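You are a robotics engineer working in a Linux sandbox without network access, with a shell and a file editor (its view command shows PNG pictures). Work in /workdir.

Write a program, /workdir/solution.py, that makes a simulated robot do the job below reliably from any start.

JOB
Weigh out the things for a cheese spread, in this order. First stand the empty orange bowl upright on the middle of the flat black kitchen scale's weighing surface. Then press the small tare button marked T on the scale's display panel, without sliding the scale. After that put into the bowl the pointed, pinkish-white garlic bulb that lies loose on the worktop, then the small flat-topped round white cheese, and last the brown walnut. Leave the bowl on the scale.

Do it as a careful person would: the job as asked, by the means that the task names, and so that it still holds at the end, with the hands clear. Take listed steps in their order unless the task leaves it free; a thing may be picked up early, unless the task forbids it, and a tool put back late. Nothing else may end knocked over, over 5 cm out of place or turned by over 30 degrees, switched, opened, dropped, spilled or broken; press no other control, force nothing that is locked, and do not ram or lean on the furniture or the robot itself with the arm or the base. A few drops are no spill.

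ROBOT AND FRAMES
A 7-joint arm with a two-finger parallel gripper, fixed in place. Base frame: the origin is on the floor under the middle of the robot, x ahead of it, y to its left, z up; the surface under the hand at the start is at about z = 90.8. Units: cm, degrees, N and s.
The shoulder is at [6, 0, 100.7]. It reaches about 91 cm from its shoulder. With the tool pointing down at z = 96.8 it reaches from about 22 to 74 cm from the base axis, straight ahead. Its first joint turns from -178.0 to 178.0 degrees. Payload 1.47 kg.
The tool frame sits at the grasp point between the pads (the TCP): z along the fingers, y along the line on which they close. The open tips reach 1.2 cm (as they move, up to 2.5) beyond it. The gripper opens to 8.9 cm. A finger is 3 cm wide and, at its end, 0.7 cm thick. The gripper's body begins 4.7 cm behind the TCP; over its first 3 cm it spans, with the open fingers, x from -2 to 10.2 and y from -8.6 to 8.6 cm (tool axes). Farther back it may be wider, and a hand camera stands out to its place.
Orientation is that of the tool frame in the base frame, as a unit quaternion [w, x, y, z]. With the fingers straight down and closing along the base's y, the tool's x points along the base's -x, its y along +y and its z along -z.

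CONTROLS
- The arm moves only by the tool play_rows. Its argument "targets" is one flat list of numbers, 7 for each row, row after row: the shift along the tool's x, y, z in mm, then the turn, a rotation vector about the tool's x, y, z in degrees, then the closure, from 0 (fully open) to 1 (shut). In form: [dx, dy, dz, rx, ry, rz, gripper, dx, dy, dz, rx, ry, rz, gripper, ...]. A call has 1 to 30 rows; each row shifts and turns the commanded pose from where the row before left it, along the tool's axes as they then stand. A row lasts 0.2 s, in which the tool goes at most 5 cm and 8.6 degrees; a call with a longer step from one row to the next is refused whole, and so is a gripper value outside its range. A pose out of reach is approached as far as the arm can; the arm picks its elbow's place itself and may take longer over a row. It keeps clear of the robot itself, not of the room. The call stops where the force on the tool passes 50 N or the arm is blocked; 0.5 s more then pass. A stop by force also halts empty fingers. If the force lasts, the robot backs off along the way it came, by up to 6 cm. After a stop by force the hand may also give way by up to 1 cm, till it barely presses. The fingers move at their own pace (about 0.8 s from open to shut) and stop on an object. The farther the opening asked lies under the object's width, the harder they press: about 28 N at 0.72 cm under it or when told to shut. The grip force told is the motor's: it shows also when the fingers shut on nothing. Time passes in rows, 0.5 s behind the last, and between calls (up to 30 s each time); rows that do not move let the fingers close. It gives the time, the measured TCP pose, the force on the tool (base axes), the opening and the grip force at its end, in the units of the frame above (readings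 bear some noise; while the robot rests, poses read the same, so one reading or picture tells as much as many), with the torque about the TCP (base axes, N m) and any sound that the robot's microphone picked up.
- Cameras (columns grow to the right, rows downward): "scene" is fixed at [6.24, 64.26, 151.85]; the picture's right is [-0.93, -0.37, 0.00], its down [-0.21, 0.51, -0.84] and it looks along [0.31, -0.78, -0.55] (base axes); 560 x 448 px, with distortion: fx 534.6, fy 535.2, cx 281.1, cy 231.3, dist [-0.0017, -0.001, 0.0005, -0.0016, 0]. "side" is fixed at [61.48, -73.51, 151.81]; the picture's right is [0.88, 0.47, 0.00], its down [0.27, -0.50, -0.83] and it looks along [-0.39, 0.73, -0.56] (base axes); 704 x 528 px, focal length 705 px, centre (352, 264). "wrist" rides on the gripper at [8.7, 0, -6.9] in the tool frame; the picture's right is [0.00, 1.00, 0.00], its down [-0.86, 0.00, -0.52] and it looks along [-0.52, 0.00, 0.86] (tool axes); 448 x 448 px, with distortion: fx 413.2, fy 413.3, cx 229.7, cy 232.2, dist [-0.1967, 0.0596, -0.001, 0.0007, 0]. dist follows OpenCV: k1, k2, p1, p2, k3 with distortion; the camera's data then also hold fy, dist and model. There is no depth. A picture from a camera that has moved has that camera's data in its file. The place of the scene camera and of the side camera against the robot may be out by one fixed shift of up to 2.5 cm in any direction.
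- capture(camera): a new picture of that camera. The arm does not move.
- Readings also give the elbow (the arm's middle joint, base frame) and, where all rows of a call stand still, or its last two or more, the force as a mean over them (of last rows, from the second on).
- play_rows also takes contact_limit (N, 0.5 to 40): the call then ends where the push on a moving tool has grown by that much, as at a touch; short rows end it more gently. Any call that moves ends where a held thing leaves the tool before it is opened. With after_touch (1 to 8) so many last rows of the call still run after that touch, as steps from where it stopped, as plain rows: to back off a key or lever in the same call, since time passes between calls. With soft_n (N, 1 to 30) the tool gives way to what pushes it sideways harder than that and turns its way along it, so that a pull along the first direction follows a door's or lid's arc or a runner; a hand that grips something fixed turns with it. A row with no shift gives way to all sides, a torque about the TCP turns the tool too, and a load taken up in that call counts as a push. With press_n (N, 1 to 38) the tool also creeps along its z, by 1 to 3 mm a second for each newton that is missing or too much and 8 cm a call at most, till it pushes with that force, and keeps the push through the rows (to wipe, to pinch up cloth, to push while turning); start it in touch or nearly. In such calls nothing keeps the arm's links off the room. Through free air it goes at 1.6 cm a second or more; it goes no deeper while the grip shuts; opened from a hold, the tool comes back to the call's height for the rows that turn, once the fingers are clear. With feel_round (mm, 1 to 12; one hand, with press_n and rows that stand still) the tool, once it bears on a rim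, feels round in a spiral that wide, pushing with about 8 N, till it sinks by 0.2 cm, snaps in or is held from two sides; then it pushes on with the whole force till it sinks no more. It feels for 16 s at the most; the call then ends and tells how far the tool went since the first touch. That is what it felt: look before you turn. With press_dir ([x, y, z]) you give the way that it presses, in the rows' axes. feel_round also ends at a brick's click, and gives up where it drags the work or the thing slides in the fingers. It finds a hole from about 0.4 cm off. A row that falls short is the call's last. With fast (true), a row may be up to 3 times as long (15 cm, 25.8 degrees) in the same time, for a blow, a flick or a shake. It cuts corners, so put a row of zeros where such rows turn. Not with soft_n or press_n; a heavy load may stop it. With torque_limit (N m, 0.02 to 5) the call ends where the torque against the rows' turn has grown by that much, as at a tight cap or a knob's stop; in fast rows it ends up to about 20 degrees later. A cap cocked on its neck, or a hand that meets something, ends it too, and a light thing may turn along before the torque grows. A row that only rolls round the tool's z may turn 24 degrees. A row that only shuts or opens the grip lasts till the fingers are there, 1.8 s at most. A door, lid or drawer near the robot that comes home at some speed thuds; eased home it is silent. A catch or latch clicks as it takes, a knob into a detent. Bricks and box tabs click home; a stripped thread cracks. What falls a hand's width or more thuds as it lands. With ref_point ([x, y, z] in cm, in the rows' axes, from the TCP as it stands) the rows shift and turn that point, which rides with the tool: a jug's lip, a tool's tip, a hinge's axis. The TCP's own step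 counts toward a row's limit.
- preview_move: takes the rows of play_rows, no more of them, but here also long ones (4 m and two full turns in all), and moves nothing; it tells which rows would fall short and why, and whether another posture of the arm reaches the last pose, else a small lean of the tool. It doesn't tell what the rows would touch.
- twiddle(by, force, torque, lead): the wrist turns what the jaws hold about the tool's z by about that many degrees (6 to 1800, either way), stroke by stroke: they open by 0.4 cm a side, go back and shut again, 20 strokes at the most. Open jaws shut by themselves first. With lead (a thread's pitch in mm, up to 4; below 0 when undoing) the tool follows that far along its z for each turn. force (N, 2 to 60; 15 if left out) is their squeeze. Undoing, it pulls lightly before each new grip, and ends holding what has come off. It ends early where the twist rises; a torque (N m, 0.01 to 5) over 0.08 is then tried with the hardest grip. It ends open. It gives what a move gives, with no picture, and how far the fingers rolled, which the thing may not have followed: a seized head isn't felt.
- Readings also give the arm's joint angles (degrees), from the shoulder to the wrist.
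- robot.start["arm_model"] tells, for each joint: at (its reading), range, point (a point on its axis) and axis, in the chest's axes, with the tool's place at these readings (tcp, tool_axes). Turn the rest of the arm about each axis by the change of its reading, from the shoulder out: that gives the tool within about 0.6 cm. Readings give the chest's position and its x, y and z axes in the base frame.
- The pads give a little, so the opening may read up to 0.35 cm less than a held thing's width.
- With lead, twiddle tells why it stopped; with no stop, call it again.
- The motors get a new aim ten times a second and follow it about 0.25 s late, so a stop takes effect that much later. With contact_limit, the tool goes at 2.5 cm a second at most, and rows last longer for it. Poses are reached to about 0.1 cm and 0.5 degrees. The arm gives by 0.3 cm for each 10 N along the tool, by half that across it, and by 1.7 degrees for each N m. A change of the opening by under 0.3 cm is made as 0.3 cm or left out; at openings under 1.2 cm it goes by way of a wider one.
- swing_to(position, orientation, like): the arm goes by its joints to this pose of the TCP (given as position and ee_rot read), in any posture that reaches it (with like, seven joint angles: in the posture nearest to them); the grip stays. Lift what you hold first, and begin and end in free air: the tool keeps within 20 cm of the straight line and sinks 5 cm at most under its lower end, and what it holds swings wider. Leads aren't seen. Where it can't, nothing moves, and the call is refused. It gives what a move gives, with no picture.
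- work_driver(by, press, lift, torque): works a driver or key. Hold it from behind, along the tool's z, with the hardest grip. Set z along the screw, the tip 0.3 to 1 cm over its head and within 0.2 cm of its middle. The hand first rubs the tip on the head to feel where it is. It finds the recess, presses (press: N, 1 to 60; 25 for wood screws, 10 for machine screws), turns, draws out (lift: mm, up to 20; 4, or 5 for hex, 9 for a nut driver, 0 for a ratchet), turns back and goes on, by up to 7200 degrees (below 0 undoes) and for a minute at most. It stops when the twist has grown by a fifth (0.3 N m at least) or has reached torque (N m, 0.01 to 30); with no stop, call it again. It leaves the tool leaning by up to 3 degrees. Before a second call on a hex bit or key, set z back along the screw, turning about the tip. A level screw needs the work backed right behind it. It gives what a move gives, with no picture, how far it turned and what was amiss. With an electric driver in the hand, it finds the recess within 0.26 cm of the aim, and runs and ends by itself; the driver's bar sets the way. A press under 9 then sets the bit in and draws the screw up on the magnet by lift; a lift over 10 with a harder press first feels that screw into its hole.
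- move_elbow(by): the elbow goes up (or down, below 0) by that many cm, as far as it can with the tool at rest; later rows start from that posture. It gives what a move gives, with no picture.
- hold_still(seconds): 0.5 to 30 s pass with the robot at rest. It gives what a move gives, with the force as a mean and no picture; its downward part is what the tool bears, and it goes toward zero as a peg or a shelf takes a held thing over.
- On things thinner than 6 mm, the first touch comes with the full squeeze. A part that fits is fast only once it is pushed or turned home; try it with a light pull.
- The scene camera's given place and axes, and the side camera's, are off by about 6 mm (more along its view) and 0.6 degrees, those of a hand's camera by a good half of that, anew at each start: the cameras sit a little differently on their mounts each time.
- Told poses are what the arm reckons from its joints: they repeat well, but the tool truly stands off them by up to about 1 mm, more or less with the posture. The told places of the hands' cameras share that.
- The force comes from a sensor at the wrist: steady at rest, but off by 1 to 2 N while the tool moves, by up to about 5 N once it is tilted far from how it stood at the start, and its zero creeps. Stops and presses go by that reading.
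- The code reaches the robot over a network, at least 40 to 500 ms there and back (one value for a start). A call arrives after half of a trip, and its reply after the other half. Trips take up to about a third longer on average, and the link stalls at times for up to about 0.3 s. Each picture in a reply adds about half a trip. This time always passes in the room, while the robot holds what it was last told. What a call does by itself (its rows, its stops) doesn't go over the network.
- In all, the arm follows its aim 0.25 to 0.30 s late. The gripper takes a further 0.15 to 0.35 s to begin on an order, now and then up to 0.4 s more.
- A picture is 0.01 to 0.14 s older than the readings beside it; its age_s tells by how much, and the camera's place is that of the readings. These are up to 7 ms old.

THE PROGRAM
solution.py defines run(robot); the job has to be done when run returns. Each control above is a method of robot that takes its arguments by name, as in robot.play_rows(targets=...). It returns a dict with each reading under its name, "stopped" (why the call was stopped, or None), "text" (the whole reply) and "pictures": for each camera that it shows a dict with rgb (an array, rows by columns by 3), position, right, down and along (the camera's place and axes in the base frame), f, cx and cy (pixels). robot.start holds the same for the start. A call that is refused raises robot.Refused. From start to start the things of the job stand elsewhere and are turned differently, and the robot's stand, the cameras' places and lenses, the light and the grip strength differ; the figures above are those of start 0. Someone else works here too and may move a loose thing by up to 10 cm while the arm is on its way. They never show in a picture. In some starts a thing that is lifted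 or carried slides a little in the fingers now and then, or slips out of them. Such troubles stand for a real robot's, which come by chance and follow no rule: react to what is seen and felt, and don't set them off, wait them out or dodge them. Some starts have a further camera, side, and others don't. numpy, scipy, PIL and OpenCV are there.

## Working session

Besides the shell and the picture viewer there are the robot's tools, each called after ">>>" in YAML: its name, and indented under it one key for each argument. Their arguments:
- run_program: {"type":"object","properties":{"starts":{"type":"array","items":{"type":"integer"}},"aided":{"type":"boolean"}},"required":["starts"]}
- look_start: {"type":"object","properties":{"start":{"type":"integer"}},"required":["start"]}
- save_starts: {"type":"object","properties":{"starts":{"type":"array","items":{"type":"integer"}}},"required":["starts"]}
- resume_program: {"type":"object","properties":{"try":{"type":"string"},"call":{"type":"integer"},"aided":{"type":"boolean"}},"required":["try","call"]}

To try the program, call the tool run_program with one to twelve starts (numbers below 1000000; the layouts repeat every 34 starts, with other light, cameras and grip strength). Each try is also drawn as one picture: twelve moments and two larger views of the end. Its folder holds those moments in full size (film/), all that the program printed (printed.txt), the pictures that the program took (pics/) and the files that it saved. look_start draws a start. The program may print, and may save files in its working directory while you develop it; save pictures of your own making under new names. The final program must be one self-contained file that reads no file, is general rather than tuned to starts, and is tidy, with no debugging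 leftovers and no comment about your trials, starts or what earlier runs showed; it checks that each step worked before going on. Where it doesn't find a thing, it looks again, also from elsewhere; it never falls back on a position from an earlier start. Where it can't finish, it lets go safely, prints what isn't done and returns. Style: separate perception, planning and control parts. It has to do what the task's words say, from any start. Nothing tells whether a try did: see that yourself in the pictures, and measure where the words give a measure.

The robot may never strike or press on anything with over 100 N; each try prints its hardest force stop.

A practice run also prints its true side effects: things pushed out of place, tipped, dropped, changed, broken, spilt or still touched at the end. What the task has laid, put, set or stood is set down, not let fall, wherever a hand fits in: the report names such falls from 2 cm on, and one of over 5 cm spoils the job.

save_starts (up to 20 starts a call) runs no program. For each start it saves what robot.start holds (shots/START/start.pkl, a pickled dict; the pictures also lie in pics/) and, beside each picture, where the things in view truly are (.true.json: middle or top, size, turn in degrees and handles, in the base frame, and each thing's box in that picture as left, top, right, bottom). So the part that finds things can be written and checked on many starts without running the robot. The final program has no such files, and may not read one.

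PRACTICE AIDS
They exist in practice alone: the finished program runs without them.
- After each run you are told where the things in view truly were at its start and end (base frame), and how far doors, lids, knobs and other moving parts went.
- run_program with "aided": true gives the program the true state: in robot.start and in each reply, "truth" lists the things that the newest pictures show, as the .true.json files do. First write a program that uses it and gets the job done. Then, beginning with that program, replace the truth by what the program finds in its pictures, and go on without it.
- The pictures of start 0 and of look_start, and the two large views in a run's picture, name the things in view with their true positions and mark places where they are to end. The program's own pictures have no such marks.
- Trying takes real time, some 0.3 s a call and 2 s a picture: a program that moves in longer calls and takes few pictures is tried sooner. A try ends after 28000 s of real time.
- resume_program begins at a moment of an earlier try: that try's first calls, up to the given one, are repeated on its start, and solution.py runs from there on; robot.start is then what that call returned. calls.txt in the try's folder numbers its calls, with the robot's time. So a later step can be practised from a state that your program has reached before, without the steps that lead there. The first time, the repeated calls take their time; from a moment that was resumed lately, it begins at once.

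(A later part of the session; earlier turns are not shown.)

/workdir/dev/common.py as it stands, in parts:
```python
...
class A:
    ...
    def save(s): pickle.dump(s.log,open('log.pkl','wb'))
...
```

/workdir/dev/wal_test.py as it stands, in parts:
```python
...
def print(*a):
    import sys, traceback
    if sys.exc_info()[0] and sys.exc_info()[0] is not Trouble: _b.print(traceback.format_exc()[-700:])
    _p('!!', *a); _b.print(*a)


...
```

>>> run_program:
  starts: [228,229,230,231,232,233,234,235,236,237,238]

```text
start 228: the program ran to its end; ended at 333 s after 226 calls; force stops 0; side effects: none; picture: runs/046_start228/film.png
truly, at the start (base frame, cm): cereal bowl middle [46.2, 22.4, 94.4], turned 8.0 degrees; kitchen scale pan top [27.8, 48.9, 92.7], turned -47.0 degrees; kitchen scale tare button middle [23.9, 37.8, 92.8], slid to -0.0 (shut 0.0, open 0.2); garlic middle [71.2, 9.0, 93.2], turned -116.0 degrees; goat cheese middle [58.1, -0.8, 92.4], turned -103.0 degrees; walnut middle [58.1, 28.6, 92.1], turned 50.0 degrees; kitchen scale middle [26.5, 47.7, 91.8], turned -47.0 degrees
truly, at the end (base frame, cm): cereal bowl middle [28.0, 48.7, 96.2], turned 56.0 degrees; kitchen scale pan top [27.8, 48.9, 92.7], turned -47.0 degrees; kitchen scale tare button middle [23.9, 37.8, 92.8], slid to -0.0 (shut 0.0, open 0.2); garlic middle [28.6, 50.3, 96.6], turned -66.0 degrees; goat cheese middle [27.0, 47.2, 97.2], turned -47.0 degrees; walnut middle [31.6, 48.6, 97.0], turned 45.0 degrees; kitchen scale middle [26.5, 47.7, 91.8], turned -47.0 degrees; garlic jar lid middle [57.3, 57.1, 106.5], turned -137.0 degrees; wooden spoon middle [39.8, 77.7, 107.3], turned -138.0 degrees; garlic jar middle [57.3, 57.1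, 97.9], turned -137.0 degrees; garlic middle [54.8, 59.5, 93.5], turned 69.0 degrees
truly, parts that move: kitchen scale tare button slides from 0 (shut) to 2 (open) mm: -0 at the start, -0 to 2 on the way, -0 at the end
Trying to put the cheese into the bowl: the cheese does not seem to be where it was.
Done: the bowl stands on the tared scale with the garlic, the cheese and the walnut in it.

start 229: the program ran to its end; ended at 317 s after 208 calls; force stops 0; side effects: none; picture: runs/046_start229/film.png
truly, at the start (base frame, cm): cereal bowl middle [23.8, 36.5, 94.5], turned 131.0 degrees; kitchen scale pan top [15.7, 62.7, 92.8], turned -47.0 degrees; kitchen scale tare button middle [11.9, 51.6, 92.9], slid to -0.0 (shut 0.0, open 0.2); garlic middle [37.0, 33.5, 93.3], turned -79.0 degrees; goat cheese middle [44.7, 22.0, 92.5], turned -21.0 degrees; walnut middle [54.1, 26.3, 92.2], turned -20.0 degrees
truly, at the end (base frame, cm): cereal bowl middle [15.5, 62.8, 96.3], turned 161.0 degrees; kitchen scale pan top [15.7, 62.7, 92.8], turned -47.0 degrees; kitchen scale tare button middle [11.9, 51.6, 92.9], slid to -0.0 (shut 0.0, open 0.2); garlic middle [15.9, 64.4, 96.7], turned -61.0 degrees; goat cheese middle [14.4, 61.3, 97.4], turned 3.0 degrees; walnut middle [18.9, 65.5, 98.0], turned -67.0 degrees; kitchen scale middle [14.4, 61.5, 91.9], turned -47.0 degrees; wooden spoon middle [39.0, 79.5, 107.5], turned -137.0 degrees
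truly, parts that move: kitchen scale tare button slides from 0 (shut) to 2 (open) mm: -0 at the start, -0 to 2 on the way, -0 at the end; cooker timer knob turns from 0 (shut) to 300 (open) degrees: 0 at the start, 0 to 0 on the way, 0 at the end
Done: the bowl stands on the tared scale with the garlic, the cheese and the walnut in it.

start 230: the program ran to its end; ended at 348 s after 210 calls; force stops 0; side effects: none; picture: runs/046_start230/film.png
truly, at the start (base frame, cm): cereal bowl middle [31.9, 28.9, 95.2], turned -64.0 degrees; kitchen scale pan top [21.8, 46.3, 93.5], turned -40.0 degrees; kitchen scale tare button middle [19.4, 34.8, 93.6], slid to -0.0 (shut 0.0, open 0.2); garlic middle [63.0, 11.3, 94.0], turned -85.0 degrees; goat cheese middle [53.6, 7.9, 93.2], turned 54.0 degrees; walnut middle [49.6, 25.0, 92.9], turned -78.0 degrees; kitchen scale middle [20.7, 45.0, 92.6], turned -40.0 degrees
truly, at the end (base frame, cm): cereal bowl middle [21.6, 46.3, 97.0], turned -34.0 degrees; kitchen scale pan top [21.8, 46.3, 93.5], turned -40.0 degrees; kitchen scale tare button middle [19.4, 34.8, 93.6], slid to -0.0 (shut 0.0, open 0.2); garlic middle [22.2, 47.8, 97.4], turned -57.0 degrees; goat cheese middle [20.9, 44.6, 98.2], turned 116.0 degrees; walnut middle [25.1, 48.5, 98.6], turned -173.0 degrees; kitchen scale middle [20.7, 45.0, 92.6], turned -40.0 degrees; garlic jar lid middle [42.0, 65.0, 107.3], turned -130.0 degrees; garlic jar middle [42.0, 65.0, 98.7], turned -130.0 degrees; garlic middle [39.2, 67.0, 94.3], turned 77.0 degrees
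truly, parts that move: kitchen scale tare button slides from 0 (shut) to 2 (open) mm: -0 at the start, -0 to 2 on the way, -0 at the end
Done: the bowl stands on the tared scale with the garlic, the cheese and the walnut in it.

start 231: the program ran to its end; ended at 358 s after 208 calls; force stops 0; side effects: none; picture: runs/046_start231/film.png
truly, at the start (base frame, cm): cereal bowl middle [17.3, 37.0, 95.0], turned -29.0 degrees; kitchen scale pan top [5.6, 54.5, 93.3], turned -42.0 degrees; kitchen scale tare button middle [2.8, 43.1, 93.4], slid to -0.0 (shut 0.0, open 0.2); garlic middle [37.5, 17.3, 93.8], turned -38.0 degrees; goat cheese middle [55.7, 8.5, 93.0], turned 180.0 degrees; walnut middle [23.6, 45.8, 92.7], turned 102.0 degrees; herb tin middle [48.4, 30.2, 93.8], turned -132.0 degrees; garlic jar lid middle [47.8, 53.0, 107.1], turned -132.0 degrees; garlic jar middle [47.8, 53.0, 98.5], turned -132.0 degrees; garlic middle [45.1, 55.2, 94.1], turned 75.0 degrees; garlic middle [52.2, 50.6, 93.8], turned -55.0 degrees
truly, at the end (base frame, cm): cereal bowl middle [5.7, 54.4, 96.8], turned -15.0 degrees; kitchen scale pan top [5.6, 54.5, 93.3], turned -42.0 degrees; kitchen scale tare button middle [2.8, 43.1, 93.4], slid to -0.0 (shut 0.0, open 0.2); garlic middle [5.8, 56.3, 97.3], turned -47.0 degrees; goat cheese middle [5.8, 52.8, 97.8], turned -120.0 degrees; walnut middle [9.1, 56.4, 97.9], turned 83.0 degrees; kitchen scale middle [4.4, 53.2, 92.4], turned -42.0 degrees; wooden spoon middle [28.7, 72.0, 107.9], turned -133.0 degrees; short spatula middle [35.6, 73.5, 105.1], turned -132.0 degrees; cooker timer knob middle [-23.8, 56.8, 85.1], turned to 0.0 degrees (shut 0.0, open 300.0)
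truly, parts that move: kitchen scale tare button slides from 0 (shut) to 2 (open) mm: -0 at the start, -0 to 2 on the way, -0 at the end; cooker timer knob turns from 0 (shut) to 300 (open) degrees: 0 at the start, 0 to 0 on the way, 0 at the end; plate warmer knob turns from 0 (shut) to 160 (open) degrees: 0 at the start, 0 to 0 on the way, 0 at the end; tall oven knob turns from 0 (shut) to 220 (open) degrees: 0 at the start, 0 to 0 on the way, 0 at the end
Done: the bowl stands on the tared scale with the garlic, the cheese and the walnut in it.

start 232: the program ran to its end; ended at 363 s after 211 calls; force stops 0; side effects: none; picture: runs/046_start232/film.png
truly, at the start (base frame, cm): cereal bowl middle [54.5, 13.0, 94.9], turned -175.0 degrees; kitchen scale pan top [53.9, 35.3, 93.2], turned -93.0 degrees; kitchen scale tare button middle [43.2, 30.4, 93.3], slid to -0.0 (shut 0.0, open 0.2); garlic middle [49.2, -3.7, 93.7], turned -83.0 degrees; goat cheese middle [36.2, -22.8, 92.9], turned -169.0 degrees; walnut middle [57.7, -22.8, 92.6], turned -91.0 degrees; herb tin middle [61.9, -13.2, 93.7], turned 177.0 degrees
truly, at the end (base frame, cm): cereal bowl middle [54.0, 35.3, 96.7], turned -145.0 degrees; kitchen scale pan top [53.9, 35.3, 93.2], turned -93.0 degrees; kitchen scale tare button middle [43.2, 30.4, 93.3], slid to -0.0 (shut 0.0, open 0.2); garlic middle [55.5, 36.2, 97.1], turned -93.0 degrees; goat cheese middle [52.6, 34.4, 97.7], turned -83.0 degrees; walnut middle [55.1, 39.1, 98.7], turned 80.0 degrees; kitchen scale middle [52.1, 35.4, 92.3], turned -93.0 degrees; wooden spoon middle [81.7, 22.9, 107.8], turned 176.0 degrees; cooker timer knob middle [36.9, 54.2, 85.0], turned to 0.0 degrees (shut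 0.0, open 300.0)
truly, parts that move: kitchen scale tare button slides from 0 (shut) to 2 (open) mm: -0 at the start, -0 to 2 on the way, -0 at the end; cooker timer knob turns from 0 (shut) to 300 (open) degrees: 0 at the start, 0 to 0 on the way, 0 at the end; plate warmer knob turns from 0 (shut) to 160 (open) degrees: 0 at the start, 0 to 0 on the way, 0 at the end
Done: the bowl stands on the tared scale with the garlic, the cheese and the walnut in it.

start 233: the program ran to its end; ended at 363 s after 231 calls; force stops 0; side effects: none; picture: runs/046_start233/film.png
truly, at the start (base frame, cm): cereal bowl middle [42.4, 36.9, 94.2], turned -109.0 degrees; kitchen scale pan top [22.3, 43.8, 92.5], turned -43.0 degrees; kitchen scale tare button middle [19.3, 32.4, 92.6], slid to -0.0 (shut 0.0, open 0.2); garlic middle [47.8, 9.4, 93.0], turned -69.0 degrees; goat cheese middle [62.3, 3.0, 92.2], turned -60.0 degrees; walnut middle [71.3, 11.8, 91.9], turned -124.0 degrees; garlic jar lid middle [48.3, 56.8, 106.3], turned -133.0 degrees; kitchen scale middle [21.0, 42.4, 91.6], turned -43.0 degrees; garlic jar middle [48.3, 56.8, 97.7], turned -133.0 degrees; herb tin middle [64.8, 19.2, 93.0], turned -133.0 degrees; garlic middle [52.6, 54.4, 93.1], turned -56.0 degrees; garlic middle [45.5, 59.0, 93.3], turned 74.0 degrees; garlic middle [51.9, 58.7, 93.2], turned 7.0 degrees
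truly, at the end (base frame, cm): cereal bowl middle [22.2, 44.2, 96.0], turned -84.0 degrees; kitchen scale pan top [22.3, 43.8, 92.5], turned -43.0 degrees; kitchen scale tare button middle [19.3, 32.4, 92.6], slid to -0.0 (shut 0.0, open 0.2); garlic middle [22.8, 45.7, 96.3], turned -63.0 degrees; goat cheese middle [21.3, 42.5, 97.2], turned -34.0 degrees; walnut middle [25.8, 46.0, 98.3], turned -126.0 degrees; kitchen scale middle [21.0, 42.4, 91.6], turned -43.0 degrees; garlic jar lid middle [48.3, 56.8, 106.3], turned -133.0 degrees; garlic jar middle [48.3, 56.8, 97.7], turned -133.0 degrees; wooden spoon middle [29.2, 76.0, 107.1], turned -133.0 degrees; garlic middle [45.5, 59.0, 93.3], turned 74.0 degrees
truly, parts that move: kitchen scale tare button slides from 0 (shut) to 2 (open) mm: -0 at the start, -0 to 2 on the way, -0 at the end
Trying to put the cheese into the bowl: the cheese does not seem to be where it was.
Done: the bowl stands on the tared scale with the garlic, the cheese and the walnut in it.

start 234: the program ran to its end; ended at 287 s after 207 calls; force stops 0; side effects: none; picture: runs/046_start234/film.png
truly, at the start (base frame, cm): cereal bowl middle [28.1, 39.9, 95.3], turned -42.0 degrees; kitchen scale pan top [7.0, 47.0, 93.6], turned -38.0 degrees; kitchen scale tare button middle [4.8, 35.5, 93.7], slid to -0.0 (shut 0.0, open 0.2); garlic middle [36.7, 17.4, 94.1], turned -126.0 degrees; goat cheese middle [51.1, 8.3, 93.3], turned 113.0 degrees; walnut middle [44.3, 32.3, 93.0], turned -59.0 degrees; herb tin middle [51.3, 25.6, 94.1], turned -128.0 degrees
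truly, at the end (base frame, cm): cereal bowl middle [6.9, 46.9, 97.1], turned -11.0 degrees; kitchen scale pan top [7.0, 47.0, 93.6], turned -38.0 degrees; kitchen scale tare button middle [4.8, 35.5, 93.7], slid to -0.0 (shut 0.0, open 0.2); garlic middle [6.9, 48.5, 97.4], turned -58.0 degrees; goat cheese middle [6.0, 45.1, 98.3], turned 164.0 degrees; walnut middle [10.2, 47.1, 97.5], turned 54.0 degrees; kitchen scale middle [5.8, 45.6, 92.7], turned -38.0 degrees
truly, parts that move: kitchen scale tare button slides from 0 (shut) to 2 (open) mm: -0 at the start, -0 to 2 on the way, -0 at the end; cooker timer knob turns from 0 (shut) to 300 (open) degrees: 0 at the start, 0 to 0 on the way, 0 at the end
Done: the bowl stands on the tared scale with the garlic, the cheese and the walnut in it.

start 235: the program ran to its end; ended at 322 s after 212 calls; force stops 0; side effects: walnut was let fall 4 cm into its place; picture: runs/046_start235/film.png
truly, at the start (base frame, cm): cereal bowl middle [42.4, 22.4, 93.9], turned 18.0 degrees; kitchen scale pan top [33.0, 46.7, 92.2], turned -43.0 degrees; kitchen scale tare button middle [29.9, 35.3, 92.3], slid to -0.0 (shut 0.0, open 0.2); garlic middle [75.0, 1.8, 92.7], turned 157.0 degrees; goat cheese middle [81.5, 9.9, 91.9], turned -8.0 degrees; walnut middle [59.2, 24.8, 91.5], turned 92.0 degrees
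truly, at the end (base frame, cm): cereal bowl middle [32.8, 46.7, 95.7], turned 33.0 degrees; kitchen scale pan top [33.0, 46.7, 92.2], turned -43.0 degrees; kitchen scale tare button middle [29.9, 35.3, 92.3], slid to -0.0 (shut 0.0, open 0.2); garlic middle [32.6, 46.4, 95.9], turned -163.0 degrees; goat cheese middle [35.1, 48.5, 97.9], turned 24.0 degrees; walnut middle [29.9, 48.5, 96.3], turned -140.0 degrees; kitchen scale middle [31.7, 45.4, 91.3], turned -43.0 degrees; garlic jar lid middle [56.4, 62.0, 106.0], turned -133.0 degrees; garlic jar middle [56.4, 62.0, 97.4], turned -133.0 degrees; garlic middle [53.7, 64.2, 93.0], turned 74.0 degrees
truly, parts that move: kitchen scale tare button slides from 0 (shut) to 2 (open) mm: -0 at the start, -0 to 2 on the way, -0 at the end; air fryer timer dial turns from 0 (shut) to 270 (open) degrees: 0 at the start, 0 to 0 on the way, 0 at the end; air fryer drawer slides from 0 (shut) to 210 (open) mm: 0 at the start, 0 to 0 on the way, 0 at the end; air fryer heat dial turns from 0 (shut) to 240 (open) degrees: 0 at the start, 0 to 0 on the way, 0 at the end
Done: the bowl stands on the tared scale with the garlic, the cheese and the walnut in it.

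start 236: the program ran to its end; ended at 364 s after 209 calls; force stops 0; side effects: none; picture: runs/046_start236/film.png
truly, at the start (base frame, cm): cereal bowl middle [63.1, -9.6, 95.1], turned -14.0 degrees; kitchen scale pan top [61.2, 12.8, 93.4], turned -96.0 degrees; kitchen scale tare button middle [50.3, 8.5, 93.5], slid to -0.0 (shut 0.0, open 0.2); garlic middle [48.7, -21.1, 93.9], turned 140.0 degrees; goat cheese middle [54.6, -36.3, 93.1], turned 100.0 degrees; walnut middle [58.1, -24.7, 92.7], turned 116.0 degrees
truly, at the end (base frame, cm): cereal bowl middle [61.2, 12.8, 96.9], turned 2.0 degrees; kitchen scale pan top [61.2, 12.8, 93.4], turned -96.0 degrees; kitchen scale tare button middle [50.3, 8.5, 93.5], slid to -0.0 (shut 0.0, open 0.2); garlic middle [62.9, 13.2, 97.2], turned -121.0 degrees; goat cheese middle [59.6, 12.8, 97.9], turned 126.0 degrees; walnut middle [64.8, 10.9, 98.7], turned 165.0 degrees; kitchen scale middle [59.4, 13.0, 92.5], turned -96.0 degrees; wooden spoon middle [89.6, 10.6, 108.0], turned 173.0 degrees
truly, parts that move: kitchen scale tare button slides from 0 (shut) to 2 (open) mm: -0 at the start, -0 to 2 on the way, -0 at the end; cooker timer knob turns from 0 (shut) to 300 (open) degrees: 0 at the start, 0 to 0 on the way, 0 at the end; plate warmer knob turns from 0 (shut) to 160 (open) degrees: 0 at the start, 0 to 0 on the way, 0 at the end; tall oven knob turns from 0 (shut) to 220 (open) degrees: 0 at the start, 0 to 0 on the way, 0 at the end
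Done: the bowl stands on the tared scale with the garlic, the cheese and the walnut in it.

start 237: the program ran to its end; ended at 321 s after 214 calls; force stops 0; side effects: none; picture: runs/046_start237/film.png
truly, at the start (base frame, cm): cereal bowl middle [41.9, 51.7, 93.9], turned -67.0 degrees; kitchen scale pan top [18.1, 63.3, 92.2], turned -43.0 degrees; kitchen scale tare button middle [15.0, 52.0, 92.4], slid to -0.0 (shut 0.0, open 0.2); garlic middle [54.9, 15.4, 92.8], turned -142.0 degrees; goat cheese middle [56.4, 28.2, 91.9], turned -75.0 degrees; walnut middle [52.4, 35.3, 91.6], turned -125.0 degrees; herb tin middle [60.5, 38.3, 92.7], turned 47.0 degrees
truly, at the end (base frame, cm): cereal bowl middle [18.1, 63.3, 95.7], turned -37.0 degrees; kitchen scale pan top [18.1, 63.3, 92.2], turned -43.0 degrees; kitchen scale tare button middle [15.0, 52.0, 92.4], slid to -0.0 (shut 0.0, open 0.2); garlic middle [18.7, 64.9, 96.1], turned -82.0 degrees; goat cheese middle [17.6, 61.7, 96.8], turned -73.0 degrees; walnut middle [21.8, 65.9, 97.9], turned -118.0 degrees; kitchen scale middle [16.9, 62.0, 91.3], turned -43.0 degrees; garlic jar lid middle [46.3, 74.2, 106.0], turned -133.0 degrees; wooden spoon middle [27.4, 93.6, 106.9], turned -134.0 degrees; garlic jar middle [46.3, 74.2, 97.4], turned -133.0 degrees; garlic middle [43.6, 76.4, 93.0], turned 74.0 degrees
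truly, parts that move: kitchen scale tare button slides from 0 (shut) to 2 (open) mm: -0 at the start, -0 to 2 on the way, -0 at the end
Done: the bowl stands on the tared scale with the garlic, the cheese and the walnut in it.

start 238: the program ran to its end; ended at 357 s after 210 calls; force stops 0; side effects: none; picture: runs/046_start238/film.png
truly, at the start (base frame, cm): cereal bowl middle [52.2, -6.1, 94.3], turned -92.0 degrees; kitchen scale pan top [40.1, 23.9, 92.6], turned -90.0 degrees; kitchen scale tare button middle [29.7, 18.3, 92.7], slid to -0.0 (shut 0.0, open 0.2); garlic middle [34.2, -36.4, 93.1], turned -135.0 degrees; goat cheese middle [38.9, -27.1, 92.3], turned 127.0 degrees; walnut middle [40.6, -15.7, 92.0], turned -99.0 degrees; kitchen scale middle [38.3, 23.9, 91.7], turned -90.0 degrees; wooden spoon middle [74.7, 29.2, 107.3], turned -180.0 degrees; short spatula middle [80.5, 25.1, 104.5], turned -180.0 degrees; long spatula middle [81.6, 27.3, 106.6], turned -180.0 degrees; utensil pot middle [78.0, 27.3, 98.8], turned -180.0 degrees; garlic jar lid middle [73.7, 2.2, 106.4], turned -180.0 degrees
truly, at the end (base frame, cm): cereal bowl middle [40.2, 24.0, 96.1], turned -76.0 degrees; kitchen scale pan top [40.1, 23.9, 92.6], turned -90.0 degrees; kitchen scale tare button middle [29.7, 18.3, 92.7], slid to -0.0 (shut 0.0, open 0.2); garlic middle [41.4, 25.0, 96.5], turned -113.0 degrees; goat cheese middle [38.5, 23.0, 97.4], turned -179.0 degrees; walnut middle [44.2, 23.7, 97.8], turned 16.0 degrees; kitchen scale middle [38.3, 23.9, 91.7], turned -90.0 degrees
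truly, parts that move: kitchen scale tare button slides from 0 (shut) to 2 (open) mm: -0 at the start, -0 to 2 on the way, -0 at the end; cooker timer knob turns from 0 (shut) to 300 (open) degrees: 0 at the start, 0 to 0 on the way, 0 at the end; plate warmer knob turns from 0 (shut) to 160 (open) degrees: 0 at the start, 0 to 0 on the way, 0 at the end; tall oven knob turns from 0 (shut) to 220 (open) degrees: 0 at the start, 0 to 0 on the way, 0 at the end
Done: the bowl stands on the tared scale with the garlic, the cheese and the walnut in it.
```

>>> run_program:
  starts: [239,240,241,242,243,244,245,246,247,248,249]

```text
start 239: the program ran to its end; ended at 304 s after 206 calls; force stops 0; side effects: none; picture: runs/047_start239/film.png
truly, at the start (base frame, cm): cereal bowl middle [45.1, 16.6, 94.5], turned -171.0 degrees; kitchen scale pan top [28.5, 42.5, 92.8], turned -50.0 degrees; kitchen scale tare button middle [24.1, 31.6, 92.9], slid to -0.0 (shut 0.0, open 0.2); garlic middle [69.9, 3.0, 93.3], turned -128.0 degrees; goat cheese middle [53.8, -8.0, 92.5], turned 7.0 degrees; walnut middle [53.0, 6.4, 92.2], turned 21.0 degrees
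truly, at the end (base frame, cm): cereal bowl middle [28.2, 42.6, 96.3], turned -141.0 degrees; kitchen scale pan top [28.5, 42.5, 92.8], turned -50.0 degrees; kitchen scale tare button middle [24.1, 31.6, 92.9], slid to -0.0 (shut 0.0, open 0.2); garlic middle [29.2, 44.1, 96.7], turned 0.0 degrees; goat cheese middle [27.7, 41.1, 97.3], turned 72.0 degrees; walnut middle [32.2, 42.9, 97.4], turned 38.0 degrees; kitchen scale middle [27.2, 41.3, 91.9], turned -50.0 degrees; garlic jar lid middle [58.2, 49.4, 106.6], turned -140.0 degrees; wooden spoon middle [41.9, 70.9, 107.4], turned -141.0 degrees; garlic jar middle [58.2, 49.4, 98.0], turned -140.0 degrees; garlic middle [55.8, 51.9, 93.6], turned 66.0 degrees
truly, parts that move: kitchen scale tare button slides from 0 (shut) to 2 (open) mm: -0 at the start, -0 to 2 on the way, -0 at the end; cooker timer knob turns from 0 (shut) to 300 (open) degrees: 0 at the start, 0 to 0 on the way, 0 at the end; air fryer timer dial turns from 0 (shut) to 270 (open) degrees: 0 at the start, 0 to 0 on the way, 0 at the end
Done: the bowl stands on the tared scale with the garlic, the cheese and the walnut in it.

start 240: the program ran to its end; ended at 365 s after 208 calls; force stops 0; side effects: none; picture: runs/047_start240/film.png
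truly, at the start (base frame, cm): cereal bowl middle [30.5, 26.6, 94.3], turned 148.0 degrees; kitchen scale pan top [23.3, 61.4, 92.6], turned -42.0 degrees; kitchen scale tare button middle [20.4, 50.0, 92.7], slid to -0.0 (shut 0.0, open 0.2); garlic middle [23.2, 38.2, 93.1], turned -40.0 degrees; goat cheese middle [52.2, 11.4, 92.3], turned -98.0 degrees; walnut middle [50.9, 25.4, 91.9], turned -37.0 degrees
truly, at the end (base frame, cm): cereal bowl middle [23.5, 61.3, 96.1], turned 163.0 degrees; kitchen scale pan top [23.3, 61.4, 92.6], turned -42.0 degrees; kitchen scale tare button middle [20.4, 50.0, 92.7], slid to -0.0 (shut 0.0, open 0.2); garlic middle [24.1, 62.9, 96.4], turned -61.0 degrees; goat cheese middle [22.5, 59.8, 97.1], turned -44.0 degrees; walnut middle [27.5, 62.6, 97.4], turned -83.0 degrees; kitchen scale middle [22.1, 60.0, 91.7], turned -42.0 degrees; wooden spoon middle [32.8, 79.4, 107.2], turned -132.0 degrees; garlic jar lid middle [52.1, 60.5, 106.4], turned -132.0 degrees; short spatula middle [39.8, 80.9, 104.4], turned -132.0 degrees; long spatula middle [38.9, 83.3, 106.5], turned -132.0 degrees; utensil pot middle [36.5, 80.6, 98.8], turned -132.0 degrees; garlic jar middle [52.1, 60.5, 97.8], turned -132.0 degrees; garlic middle [49.3, 62.6, 93.4], turned 75.0 degrees; garlic middle [56.4, 58.1, 93.1], turned -55.0 degrees; garlic middle [55.7, 62.4, 93.2], turned 8.0 degrees
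truly, parts that move: kitchen scale tare button slides from 0 (shut) to 2 (open) mm: -0 at the start, -0 to 2 on the way, -0 at the end
Done: the bowl stands on the tared scale with the garlic, the cheese and the walnut in it.

start 241: the program ran to its end; ended at 328 s after 214 calls; force stops 0; side effects: none; picture: runs/047_start241/film.png
truly, at the start (base frame, cm): cereal bowl middle [26.4, 43.6, 95.4], turned 157.0 degrees; kitchen scale pan top [19.3, 66.1, 93.7], turned -46.0 degrees; kitchen scale tare button middle [15.6, 54.9, 93.8], slid to -0.0 (shut 0.0, open 0.2); garlic middle [38.4, 30.4, 94.2], turned -41.0 degrees; goat cheese middle [67.8, 8.1, 93.4], turned 61.0 degrees; walnut middle [58.2, 27.4, 93.0], turned 144.0 degrees; kitchen scale middle [18.0, 64.8, 92.8], turned -46.0 degrees
truly, at the end (base frame, cm): cereal bowl middle [18.8, 66.0, 97.2], turned -157.0 degrees; kitchen scale pan top [19.3, 66.1, 93.7], turned -46.0 degrees; kitchen scale tare button middle [15.6, 54.9, 93.8], slid to -0.0 (shut 0.0, open 0.2); garlic middle [19.5, 67.5, 97.5], turned -43.0 degrees; goat cheese middle [18.7, 64.2, 98.3], turned 132.0 degrees; walnut middle [22.3, 68.6, 99.4], turned -123.0 degrees; kitchen scale middle [18.0, 64.8, 92.8], turned -46.0 degrees; wooden spoon middle [41.4, 84.1, 108.3], turned -137.0 degrees
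truly, parts that move: kitchen scale tare button slides from 0 (shut) to 2 (open) mm: -0 at the start, -0 to 2 on the way, -0 at the end; cooker timer knob turns from 0 (shut) to 300 (open) degrees: 0 at the start, 0 to 0 on the way, 0 at the end; plate warmer knob turns from 0 (shut) to 160 (open) degrees: 0 at the start, 0 to 0 on the way, 0 at the end; tall oven knob turns from 0 (shut) to 220 (open) degrees: 0 at the start, 0 to 0 on the way, 0 at the end
Done: the bowl stands on the tared scale with the garlic, the cheese and the walnut in it.

start 242: the program ran to its end; ended at 329 s after 229 calls; force stops 0; side effects: none; picture: runs/047_start242/film.png
truly, at the start (base frame, cm): cereal bowl middle [39.4, 35.2, 94.7], turned 82.0 degrees; kitchen scale pan top [20.4, 47.0, 93.0], turned -41.0 degrees; kitchen scale tare button middle [17.8, 35.6, 93.1], slid to -0.0 (shut 0.0, open 0.2); garlic middle [60.5, -4.0, 93.5], turned 112.0 degrees; goat cheese middle [70.0, 7.6, 92.7], turned -117.0 degrees; walnut middle [40.4, 10.3, 92.4], turned -84.0 degrees
truly, at the end (base frame, cm): cereal bowl middle [20.3, 47.2, 96.5], turned 97.0 degrees; kitchen scale pan top [20.4, 47.0, 93.0], turned -41.0 degrees; kitchen scale tare button middle [17.8, 35.6, 93.1], slid to -0.0 (shut 0.0, open 0.2); garlic middle [20.4, 48.8, 96.9], turned 123.0 degrees; goat cheese middle [19.1, 44.3, 97.7], turned -11.0 degrees; walnut middle [17.9, 50.7, 98.4], turned -89.0 degrees; kitchen scale middle [19.3, 45.7, 92.1], turned -41.0 degrees; garlic jar lid middle [47.1, 60.0, 106.8], turned -131.0 degrees; wooden spoon middle [27.4, 78.5, 107.6], turned -131.0 degrees; garlic jar middle [47.1, 60.0, 98.2], turned -131.0 degrees; garlic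 middle [44.3, 62.0, 93.8], turned 76.0 degrees
truly, parts that move: kitchen scale tare button slides from 0 (shut) to 2 (open) mm: -0 at the start, -0 to 2 on the way, -0 at the end; air fryer timer dial turns from 0 (shut) to 270 (open) degrees: 0 at the start, 0 to 0 on the way, 0 at the end; air fryer drawer slides from 0 (shut) to 210 (open) mm: 0 at the start, 0 to 0 on the way, 0 at the end; air fryer heat dial turns from 0 (shut) to 240 (open) degrees: 0 at the start, 0 to 0 on the way, 0 at the end; pan cupboard right door turns from 0 (shut) to 92 (open) degrees: 0 at the start, 0 to 0 on the way, 0 at the end
Trying to put the cheese into the bowl: the cheese does not seem to be where it was.
Done: the bowl stands on the tared scale with the garlic, the cheese and the walnut in it.

start 243: the program ran to its end; ended at 353 s after 214 calls; force stops 0; side effects: none; picture: runs/047_start243/film.png
truly, at the start (base frame, cm): cereal bowl middle [49.6, 37.3, 93.7], turned -154.0 degrees; kitchen scale pan top [31.5, 45.6, 92.0], turned -48.0 degrees; kitchen scale tare button middle [27.5, 34.5, 92.1], slid to -0.0 (shut 0.0, open 0.2); garlic middle [55.0, 9.4, 92.5], turned 57.0 degrees; goat cheese middle [64.0, -4.5, 91.7], turned 66.0 degrees; walnut middle [65.5, 21.9, 91.4], turned -98.0 degrees; herb tin middle [71.6, 17.0, 92.5], turned -138.0 degrees
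truly, at the end (base frame, cm): cereal bowl middle [31.5, 45.2, 95.5], turned -136.0 degrees; kitchen scale pan top [31.5, 45.6, 92.0], turned -48.0 degrees; kitchen scale tare button middle [27.5, 34.5, 92.1], slid to -0.0 (shut 0.0, open 0.2); garlic middle [32.3, 46.5, 95.9], turned 111.0 degrees; goat cheese middle [31.2, 43.4, 96.7], turned 140.0 degrees; walnut middle [30.6, 49.6, 97.4], turned 6.0 degrees; kitchen scale middle [30.2, 44.4, 91.1], turned -48.0 degrees; garlic jar lid middle [60.1, 54.5, 105.8], turned -138.0 degrees; wooden spoon middle [43.0, 75.4, 106.6], turned -139.0 degrees; garlic jar middle [60.1, 54.5, 97.2], turned -138.0 degrees; garlic middle [57.6, 56.9, 92.8], turned 69.0 degrees
truly, parts that move: kitchen scale tare button slides from 0 (shut) to 2 (open) mm: -0 at the start, -0 to 2 on the way, -0 at the end
Done: the bowl stands on the tared scale with the garlic, the cheese and the walnut in it.

start 244: the program ran to its end; ended at 312 s after 207 calls; force stops 0; side effects: none; picture: runs/047_start244/film.png
truly, at the start (base frame, cm): cereal bowl middle [37.3, 31.5, 94.5], turned -55.0 degrees; kitchen scale pan top [27.7, 49.5, 92.8], turned -50.0 degrees; kitchen scale tare button middle [23.3, 38.6, 92.9], slid to -0.0 (shut 0.0, open 0.2); garlic middle [48.5, 36.0, 93.3], turned 128.0 degrees; goat cheese middle [64.6, 7.0, 92.5], turned 130.0 degrees; walnut middle [43.3, 11.0, 92.1], turned -115.0 degrees
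truly, at the end (base frame, cm): cereal bowl middle [27.5, 49.5, 96.3], turned -24.0 degrees; kitchen scale pan top [27.7, 49.5, 92.8], turned -50.0 degrees; kitchen scale tare button middle [23.3, 38.6, 92.9], slid to -0.0 (shut 0.0, open 0.2); garlic middle [28.1, 50.8, 96.6], turned 84.0 degrees; goat cheese middle [26.6, 47.8, 97.5], turned 155.0 degrees; walnut middle [25.5, 53.4, 98.1], turned -94.0 degrees; kitchen scale middle [26.4, 48.4, 91.9], turned -50.0 degrees; garlic jar lid middle [60.2, 53.2, 106.6], turned -140.0 degrees; garlic jar middle [60.2, 53.2, 98.0], turned -140.0 degrees
truly, parts that move: kitchen scale tare button slides from 0 (shut) to 2 (open) mm: -0 at the start, -0 to 2 on the way, -0 at the end; cooker timer knob turns from 0 (shut) to 300 (open) degrees: 0 at the start, 0 to 0 on the way, 0 at the end
Done: the bowl stands on the tared scale with the garlic, the cheese and the walnut in it.

start 245: the program ran to its end; ended at 379 s after 206 calls; force stops 0; side effects: none; picture: runs/047_start245/film.png
truly, at the start (base frame, cm): cereal bowl middle [20.4, 47.1, 95.3], turned 84.0 degrees; kitchen scale pan top [10.8, 64.8, 93.6], turned -43.0 degrees; kitchen scale tare button middle [7.7, 53.4, 93.7], slid to -0.0 (shut 0.0, open 0.2); garlic middle [38.0, 23.7, 94.1], turned -161.0 degrees; goat cheese middle [67.9, 19.0, 93.3], turned 169.0 degrees; walnut middle [37.3, 49.9, 93.0], turned 76.0 degrees; herb tin middle [53.0, 39.5, 94.1], turned -133.0 degrees
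truly, at the end (base frame, cm): cereal bowl middle [10.8, 64.8, 97.1], turned 84.0 degrees; kitchen scale pan top [10.8, 64.8, 93.6], turned -43.0 degrees; kitchen scale tare button middle [7.7, 53.4, 93.7], slid to -0.0 (shut 0.0, open 0.2); garlic middle [11.0, 66.4, 97.5], turned -108.0 degrees; goat cheese middle [11.1, 63.0, 98.3], turned -140.0 degrees; walnut middle [14.0, 67.2, 98.6], turned 61.0 degrees; kitchen scale middle [9.6, 63.5, 92.7], turned -43.0 degrees; wooden spoon middle [29.2, 86.5, 108.2], turned -134.0 degrees; garlic jar lid middle [48.0, 67.0, 107.4], turned -133.0 degrees; short spatula middle [36.2, 87.8, 105.4], turned -134.0 degrees
truly, parts that move: kitchen scale tare button slides from 0 (shut) to 2 (open) mm: -0 at the start, -0 to 2 on the way, -0 at the end; cooker timer knob turns from 0 (shut) to 300 (open) degrees: 0 at the start, 0 to 0 on the way, 0 at the end; plate warmer knob turns from 0 (shut) to 160 (open) degrees: 0 at the start, 0 to 0 on the way, 0 at the end
Done: the bowl stands on the tared scale with the garlic, the cheese and the walnut in it.

start 246: the program ran to its end; ended at 364 s after 209 calls; force stops 0; side effects: none; picture: runs/047_start246/film.png
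truly, at the start (base frame, cm): cereal bowl middle [36.8, 24.8, 94.5], turned 20.0 degrees; kitchen scale pan top [29.3, 50.0, 92.8], turned -48.0 degrees; kitchen scale tare button middle [25.3, 39.0, 92.9], slid to -0.0 (shut 0.0, open 0.2); garlic middle [45.2, 13.2, 93.3], turned 71.0 degrees; goat cheese middle [67.1, -6.6, 92.5], turned -166.0 degrees; walnut middle [57.0, 4.6, 92.2], turned -13.0 degrees; kitchen scale middle [28.0, 48.8, 91.9], turned -48.0 degrees; garlic jar lid middle [59.5, 57.2, 106.6], turned -138.0 degrees
truly, at the end (base frame, cm): cereal bowl middle [29.1, 50.1, 96.3], turned 49.0 degrees; kitchen scale pan top [29.3, 50.0, 92.8], turned -48.0 degrees; kitchen scale tare button middle [25.3, 39.0, 92.9], slid to -0.0 (shut 0.0, open 0.2); garlic middle [29.5, 51.4, 96.7], turned 105.0 degrees; goat cheese middle [28.2, 48.3, 97.6], turned -74.0 degrees; walnut middle [28.3, 54.0, 98.9], turned 98.0 degrees; kitchen scale middle [28.0, 48.8, 91.9], turned -48.0 degrees; garlic jar lid middle [59.5, 57.2, 106.6], turned -138.0 degrees; wooden spoon middle [42.3, 78.0, 107.4], turned -138.0 degrees; garlic jar middle [59.5, 57.2, 98.0], turned -138.0 degrees; garlic middle [57.0, 59.6, 93.6], turned 69.0 degrees
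truly, parts that move: kitchen scale tare button slides from 0 (shut) to 2 (open) mm: -0 at the start, -0 to 2 on the way, -0 at the end; cooker timer knob turns from 0 (shut) to 300 (open) degrees: 0 at the start, 0 to 0 on the way, 0 at the end
Done: the bowl stands on the tared scale with the garlic, the cheese and the walnut in it.

start 247: the program ran to its end; ended at 350 s after 224 calls; force stops 0; side effects: none; picture: runs/047_start247/film.png
truly, at the start (base frame, cm): cereal bowl middle [32.6, 20.2, 93.5], turned 171.0 degrees; kitchen scale pan top [39.7, 40.7, 91.8], turned -84.0 degrees; kitchen scale tare button middle [29.9, 34.1, 91.9], slid to -0.0 (shut 0.0, open 0.2); garlic middle [50.1, 12.5, 92.3], turned -95.0 degrees; goat cheese middle [56.4, -25.3, 91.5], turned 177.0 degrees; walnut middle [41.4, 3.2, 91.2], turned 177.0 degrees; kitchen scale middle [37.9, 40.5, 90.9], turned -84.0 degrees
truly, at the end (base frame, cm): cereal bowl middle [39.5, 40.9, 95.3], turned -158.0 degrees; kitchen scale pan top [39.7, 40.7, 91.8], turned -84.0 degrees; kitchen scale tare button middle [30.0, 34.1, 91.9], slid to -0.0 (shut 0.0, open 0.2); garlic middle [40.7, 42.2, 95.7], turned -102.0 degrees; goat cheese middle [38.6, 39.5, 96.3], turned 158.0 degrees; walnut middle [38.8, 45.1, 97.4], turned -105.0 degrees; kitchen scale middle [37.9, 40.5, 90.9], turned -84.0 degrees; wooden spoon middle [68.8, 36.4, 106.4], turned -174.0 degrees; cooker timer knob middle [19.4, 59.8, 83.6], turned to 0.0 degrees (shut 0.0, open 300.0)
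truly, parts that move: kitchen scale tare button slides from 0 (shut) to 2 (open) mm: -0 at the start, -0 to 2 on the way, -0 at the end; cooker timer knob turns from 0 (shut) to 300 (open) degrees: 0 at the start, 0 to 0 on the way, 0 at the end
Trying to stand the bowl on the middle of the scale: the bowl does not seem to be where it was.
Done: the bowl stands on the tared scale with the garlic, the cheese and the walnut in it.

start 248: the program ran to its end; ended at 482 s after 283 calls; force stops 0; side effects: none; picture: runs/047_start248/film.png
truly, at the start (base frame, cm): cereal bowl middle [28.8, 29.3, 93.5], turned 2.0 degrees; kitchen scale pan top [25.5, 58.7, 91.8], turned -50.0 degrees; kitchen scale tare button middle [21.0, 47.8, 91.9], slid to -0.0 (shut 0.0, open 0.2); garlic middle [41.5, 10.6, 92.3], turned -135.0 degrees; goat cheese middle [54.7, 9.2, 91.5], turned -2.0 degrees; walnut middle [42.7, 34.5, 91.2], turned 59.0 degrees; garlic jar lid middle [52.9, 52.8, 105.6], turned -140.0 degrees; herb tin middle [64.3, 28.5, 92.3], turned -140.0 degrees; garlic jar middle [52.9, 52.8, 97.0], turned -140.0 degrees; garlic middle [56.8, 49.8, 92.4], turned -64.0 degrees; garlic middle [50.5, 55.3, 92.6], turned 66.0 degrees; garlic middle [56.7, 54.1, 92.5], turned 0.0 degrees; kitchen scale middle [24.1, 57.6, 90.9], turned -50.0 degrees
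truly, at the end (base frame, cm): cereal bowl middle [25.5, 58.7, 95.3], turned 32.0 degrees; kitchen scale pan top [25.5, 58.7, 91.8], turned -50.0 degrees; kitchen scale tare button middle [21.0, 47.8, 91.9], slid to -0.0 (shut 0.0, open 0.2); garlic middle [26.0, 60.3, 95.6], turned -66.0 degrees; goat cheese middle [24.2, 57.3, 96.5], turned 65.0 degrees; walnut middle [29.2, 59.1, 96.1], turned 70.0 degrees; kitchen scale middle [24.1, 57.6, 90.9], turned -50.0 degrees; wooden spoon middle [36.6, 74.3, 106.4], turned -141.0 degrees; garlic jar lid middle [52.9, 52.8, 105.6], turned -140.0 degrees; short spatula middle [43.7, 74.8, 103.6], turned -141.0 degrees; long spatula middle [43.2, 77.2, 105.8], turned -140.0 degrees; utensil pot middle [40.4, 74.9, 98.0], turned -140.0 degrees; garlic jar middle [52.9, 52.8, 97.0], turned -140.0 degrees; garlic middle [50.5, 55.3, 92.6], turned 66.0 degrees; garlic middle [56.8, 49.8, 92.4], turned -64.0 degrees; garlic middle [56.7, 54.1, 92.5], turned 0.0 degrees
truly, parts that move: kitchen scale tare button slides from 0 (shut) to 2 (open) mm: -0 at the start, -0 to 2 on the way, -0 at the end
Trying to put the cheese into the bowl: a move did not reach its end (stopped in row 9: the held thing left the tool; the commanded pose is now the measured one).
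Trying to put the cheese into the bowl: a move did not reach its end (stopped in row 5: the held thing left the tool; the commanded pose is now the measured one).
Done: the bowl stands on the tared scale with the garlic, the cheese and the walnut in it.

start 249: the program ran to its end; ended at 345 s after 241 calls; force stops 0; side effects: none; picture: runs/047_start249/film.png
truly, at the start (base frame, cm): cereal bowl middle [44.9, 29.4, 94.2], turned 8.0 degrees; kitchen scale pan top [26.5, 43.9, 92.5], turned -46.0 degrees; kitchen scale tare button middle [22.9, 32.7, 92.6], slid to -0.0 (shut 0.0, open 0.2); garlic middle [33.1, 20.6, 93.0], turned 120.0 degrees; goat cheese middle [37.9, 13.4, 92.2], turned -27.0 degrees; walnut middle [70.2, 8.1, 91.9], turned -46.0 degrees; kitchen scale middle [25.3, 42.7, 91.6], turned -46.0 degrees; garlic jar lid middle [53.3, 55.5, 106.3], turned -136.0 degrees; garlic jar middle [53.3, 55.5, 97.7], turned -136.0 degrees; garlic middle [50.7, 57.8, 93.3], turned 71.0 degrees; garlic middle [57.5, 52.8, 93.1], turned -59.0 degrees; wooden spoon middle [35.3, 75.6, 107.2], turned -136.0 degrees; garlic middle [57.0, 57.1, 93.2], turned 4.0 degrees
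truly, at the end (base frame, cm): cereal bowl middle [26.3, 44.0, 96.0], turned 39.0 degrees; kitchen scale pan top [26.5, 43.9, 92.5], turned -46.0 degrees; kitchen scale tare button middle [22.9, 32.7, 92.6], slid to -0.0 (shut 0.0, open 0.2); garlic middle [26.9, 45.4, 96.4], turned 81.0 degrees; goat cheese middle [25.8, 42.4, 97.2], turned 8.0 degrees; walnut middle [25.0, 47.9, 97.9], turned 106.0 degrees; kitchen scale middle [25.3, 42.7, 91.6], turned -46.0 degrees; garlic jar lid middle [53.3, 55.5, 106.3], turned -136.0 degrees; garlic jar middle [53.3, 55.5, 97.7], turned -136.0 degrees; wooden spoon middle [35.3, 75.6, 107.2], turned -136.0 degrees; garlic middle [50.7, 57.8, 93.3], turned 71.0 degrees
truly, parts that move: kitchen scale tare button slides from 0 (shut) to 2 (open) mm: -0 at the start, -0 to 2 on the way, -0 at the end; cooker timer knob turns from 0 (shut) to 300 (open) degrees: 0 at the start, 0 to 0 on the way, 0 at the end; air fryer timer dial turns from 0 (shut) to 270 (open) degrees: 0 at the start, 0 to 0 on the way, 0 at the end
Done: the bowl stands on the tared scale with the garlic, the cheese and the walnut in it.
```

```bash
cd /workdir && cat > dev/checks.py <<'E'
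"""montage of the check pictures (bowl on the scale) and over-the-bowl pictures of runs"""
import sys,glob,os,numpy as np
sys.path.insert(0,'/workdir'); sys.path.insert(0,'/workdir/dev')
from PIL import Image
rows=[]
for run in sys.argv[1:]:
    calls=[l.split() for l in open(run+'/calls.txt')]
    caps=[c[0] for c in calls if c[-1]=='capture']
    pics=sorted(glob.glob(run+'/pics/*_wrist.png'),key=lambda p:int(os.path.basename(p).split('_')[0]))[1:]
    sel=[-14,-9,-8,-3,-2]
    print([(caps[i],os.path.basename(pics[i])) for i in sel])
    rows.append(np.hstack([np.array(Image.open(pics[i]).convert('RGB').resize((320,320))) for i in sel]))
Image.fromarray(np.vstack(rows)).save('/tmp/chk.png')
E
python dev/checks.py runs/046_start235 runs/042_start201 runs/045_start225; tail -60 runs/046_start235/calls.txt | tr '\n' ';'
```

```text
[('136', '161_wrist.png'), ('173', '203_wrist.png'), ('176', '206_wrist.png'), ('199', '231_wrist.png'), ('209', '242_wrist.png')]
[('136', '164_wrist.png'), ('173', '205_wrist.png'), ('176', '209_wrist.png'), ('199', '234_wrist.png'), ('209', '245_wrist.png')]
[('133', '156_wrist.png'), ('162', '189_wrist.png'), ('173', '201_wrist.png'), ('195', '225_wrist.png'), ('206', '237_wrist.png')]
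153 229.7 s play_rows;154 231.2 s play_rows;155 232.7 s play_rows;156 234.2 s play_rows;157 235.2 s play_rows;158 236.8 s play_rows;159 238.0 s play_rows;160 240.4 s preview_move;161 246.5 s play_rows;162 246.6 s capture;163 248.9 s play_rows;164 254.3 s play_rows;165 255.1 s play_rows;166 256.6 s play_rows;167 258.2 s play_rows;168 259.7 s play_rows;169 261.3 s play_rows;170 261.6 s preview_move;171 263.3 s play_rows;172 264.9 s play_rows;173 265.0 s capture;174 265.5 s preview_move;175 268.6 s play_rows;176 268.7 s capture;177 268.9 s preview_move;178 272.6 s play_rows;179 272.7 s capture;180 273.0 s preview_move;181 277.8 s play_rows;182 277.9 s capture;183 278.4 s preview_move;184 280.3 s play_rows;185 281.2 s move_elbow;186 281.3 s capture;187 282.6 s play_rows;188 284.3 s play_rows;189 284.4 s capture;190 287.4 s play_rows;191 289.1 s play_rows;192 290.7 s play_rows;193 292.3 s play_rows;194 293.9 s play_rows;195 295.3 s play_rows;196 296.6 s play_rows;197 300.0 s preview_move;198 304.4 s play_rows;199 304.5 s capture;200 305.6 s play_rows;201 309.6 s play_rows;202 311.1 s play_rows;203 312.8 s play_rows;204 314.2 s play_rows;205 315.9 s play_rows;206 316.1 s preview_move;207 318.6 s play_rows;208 320.6 s play_rows;209 320.7 s capture;210 321.2 s preview_move;211 322.1 s play_rows;212 322.2 s capture;
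```

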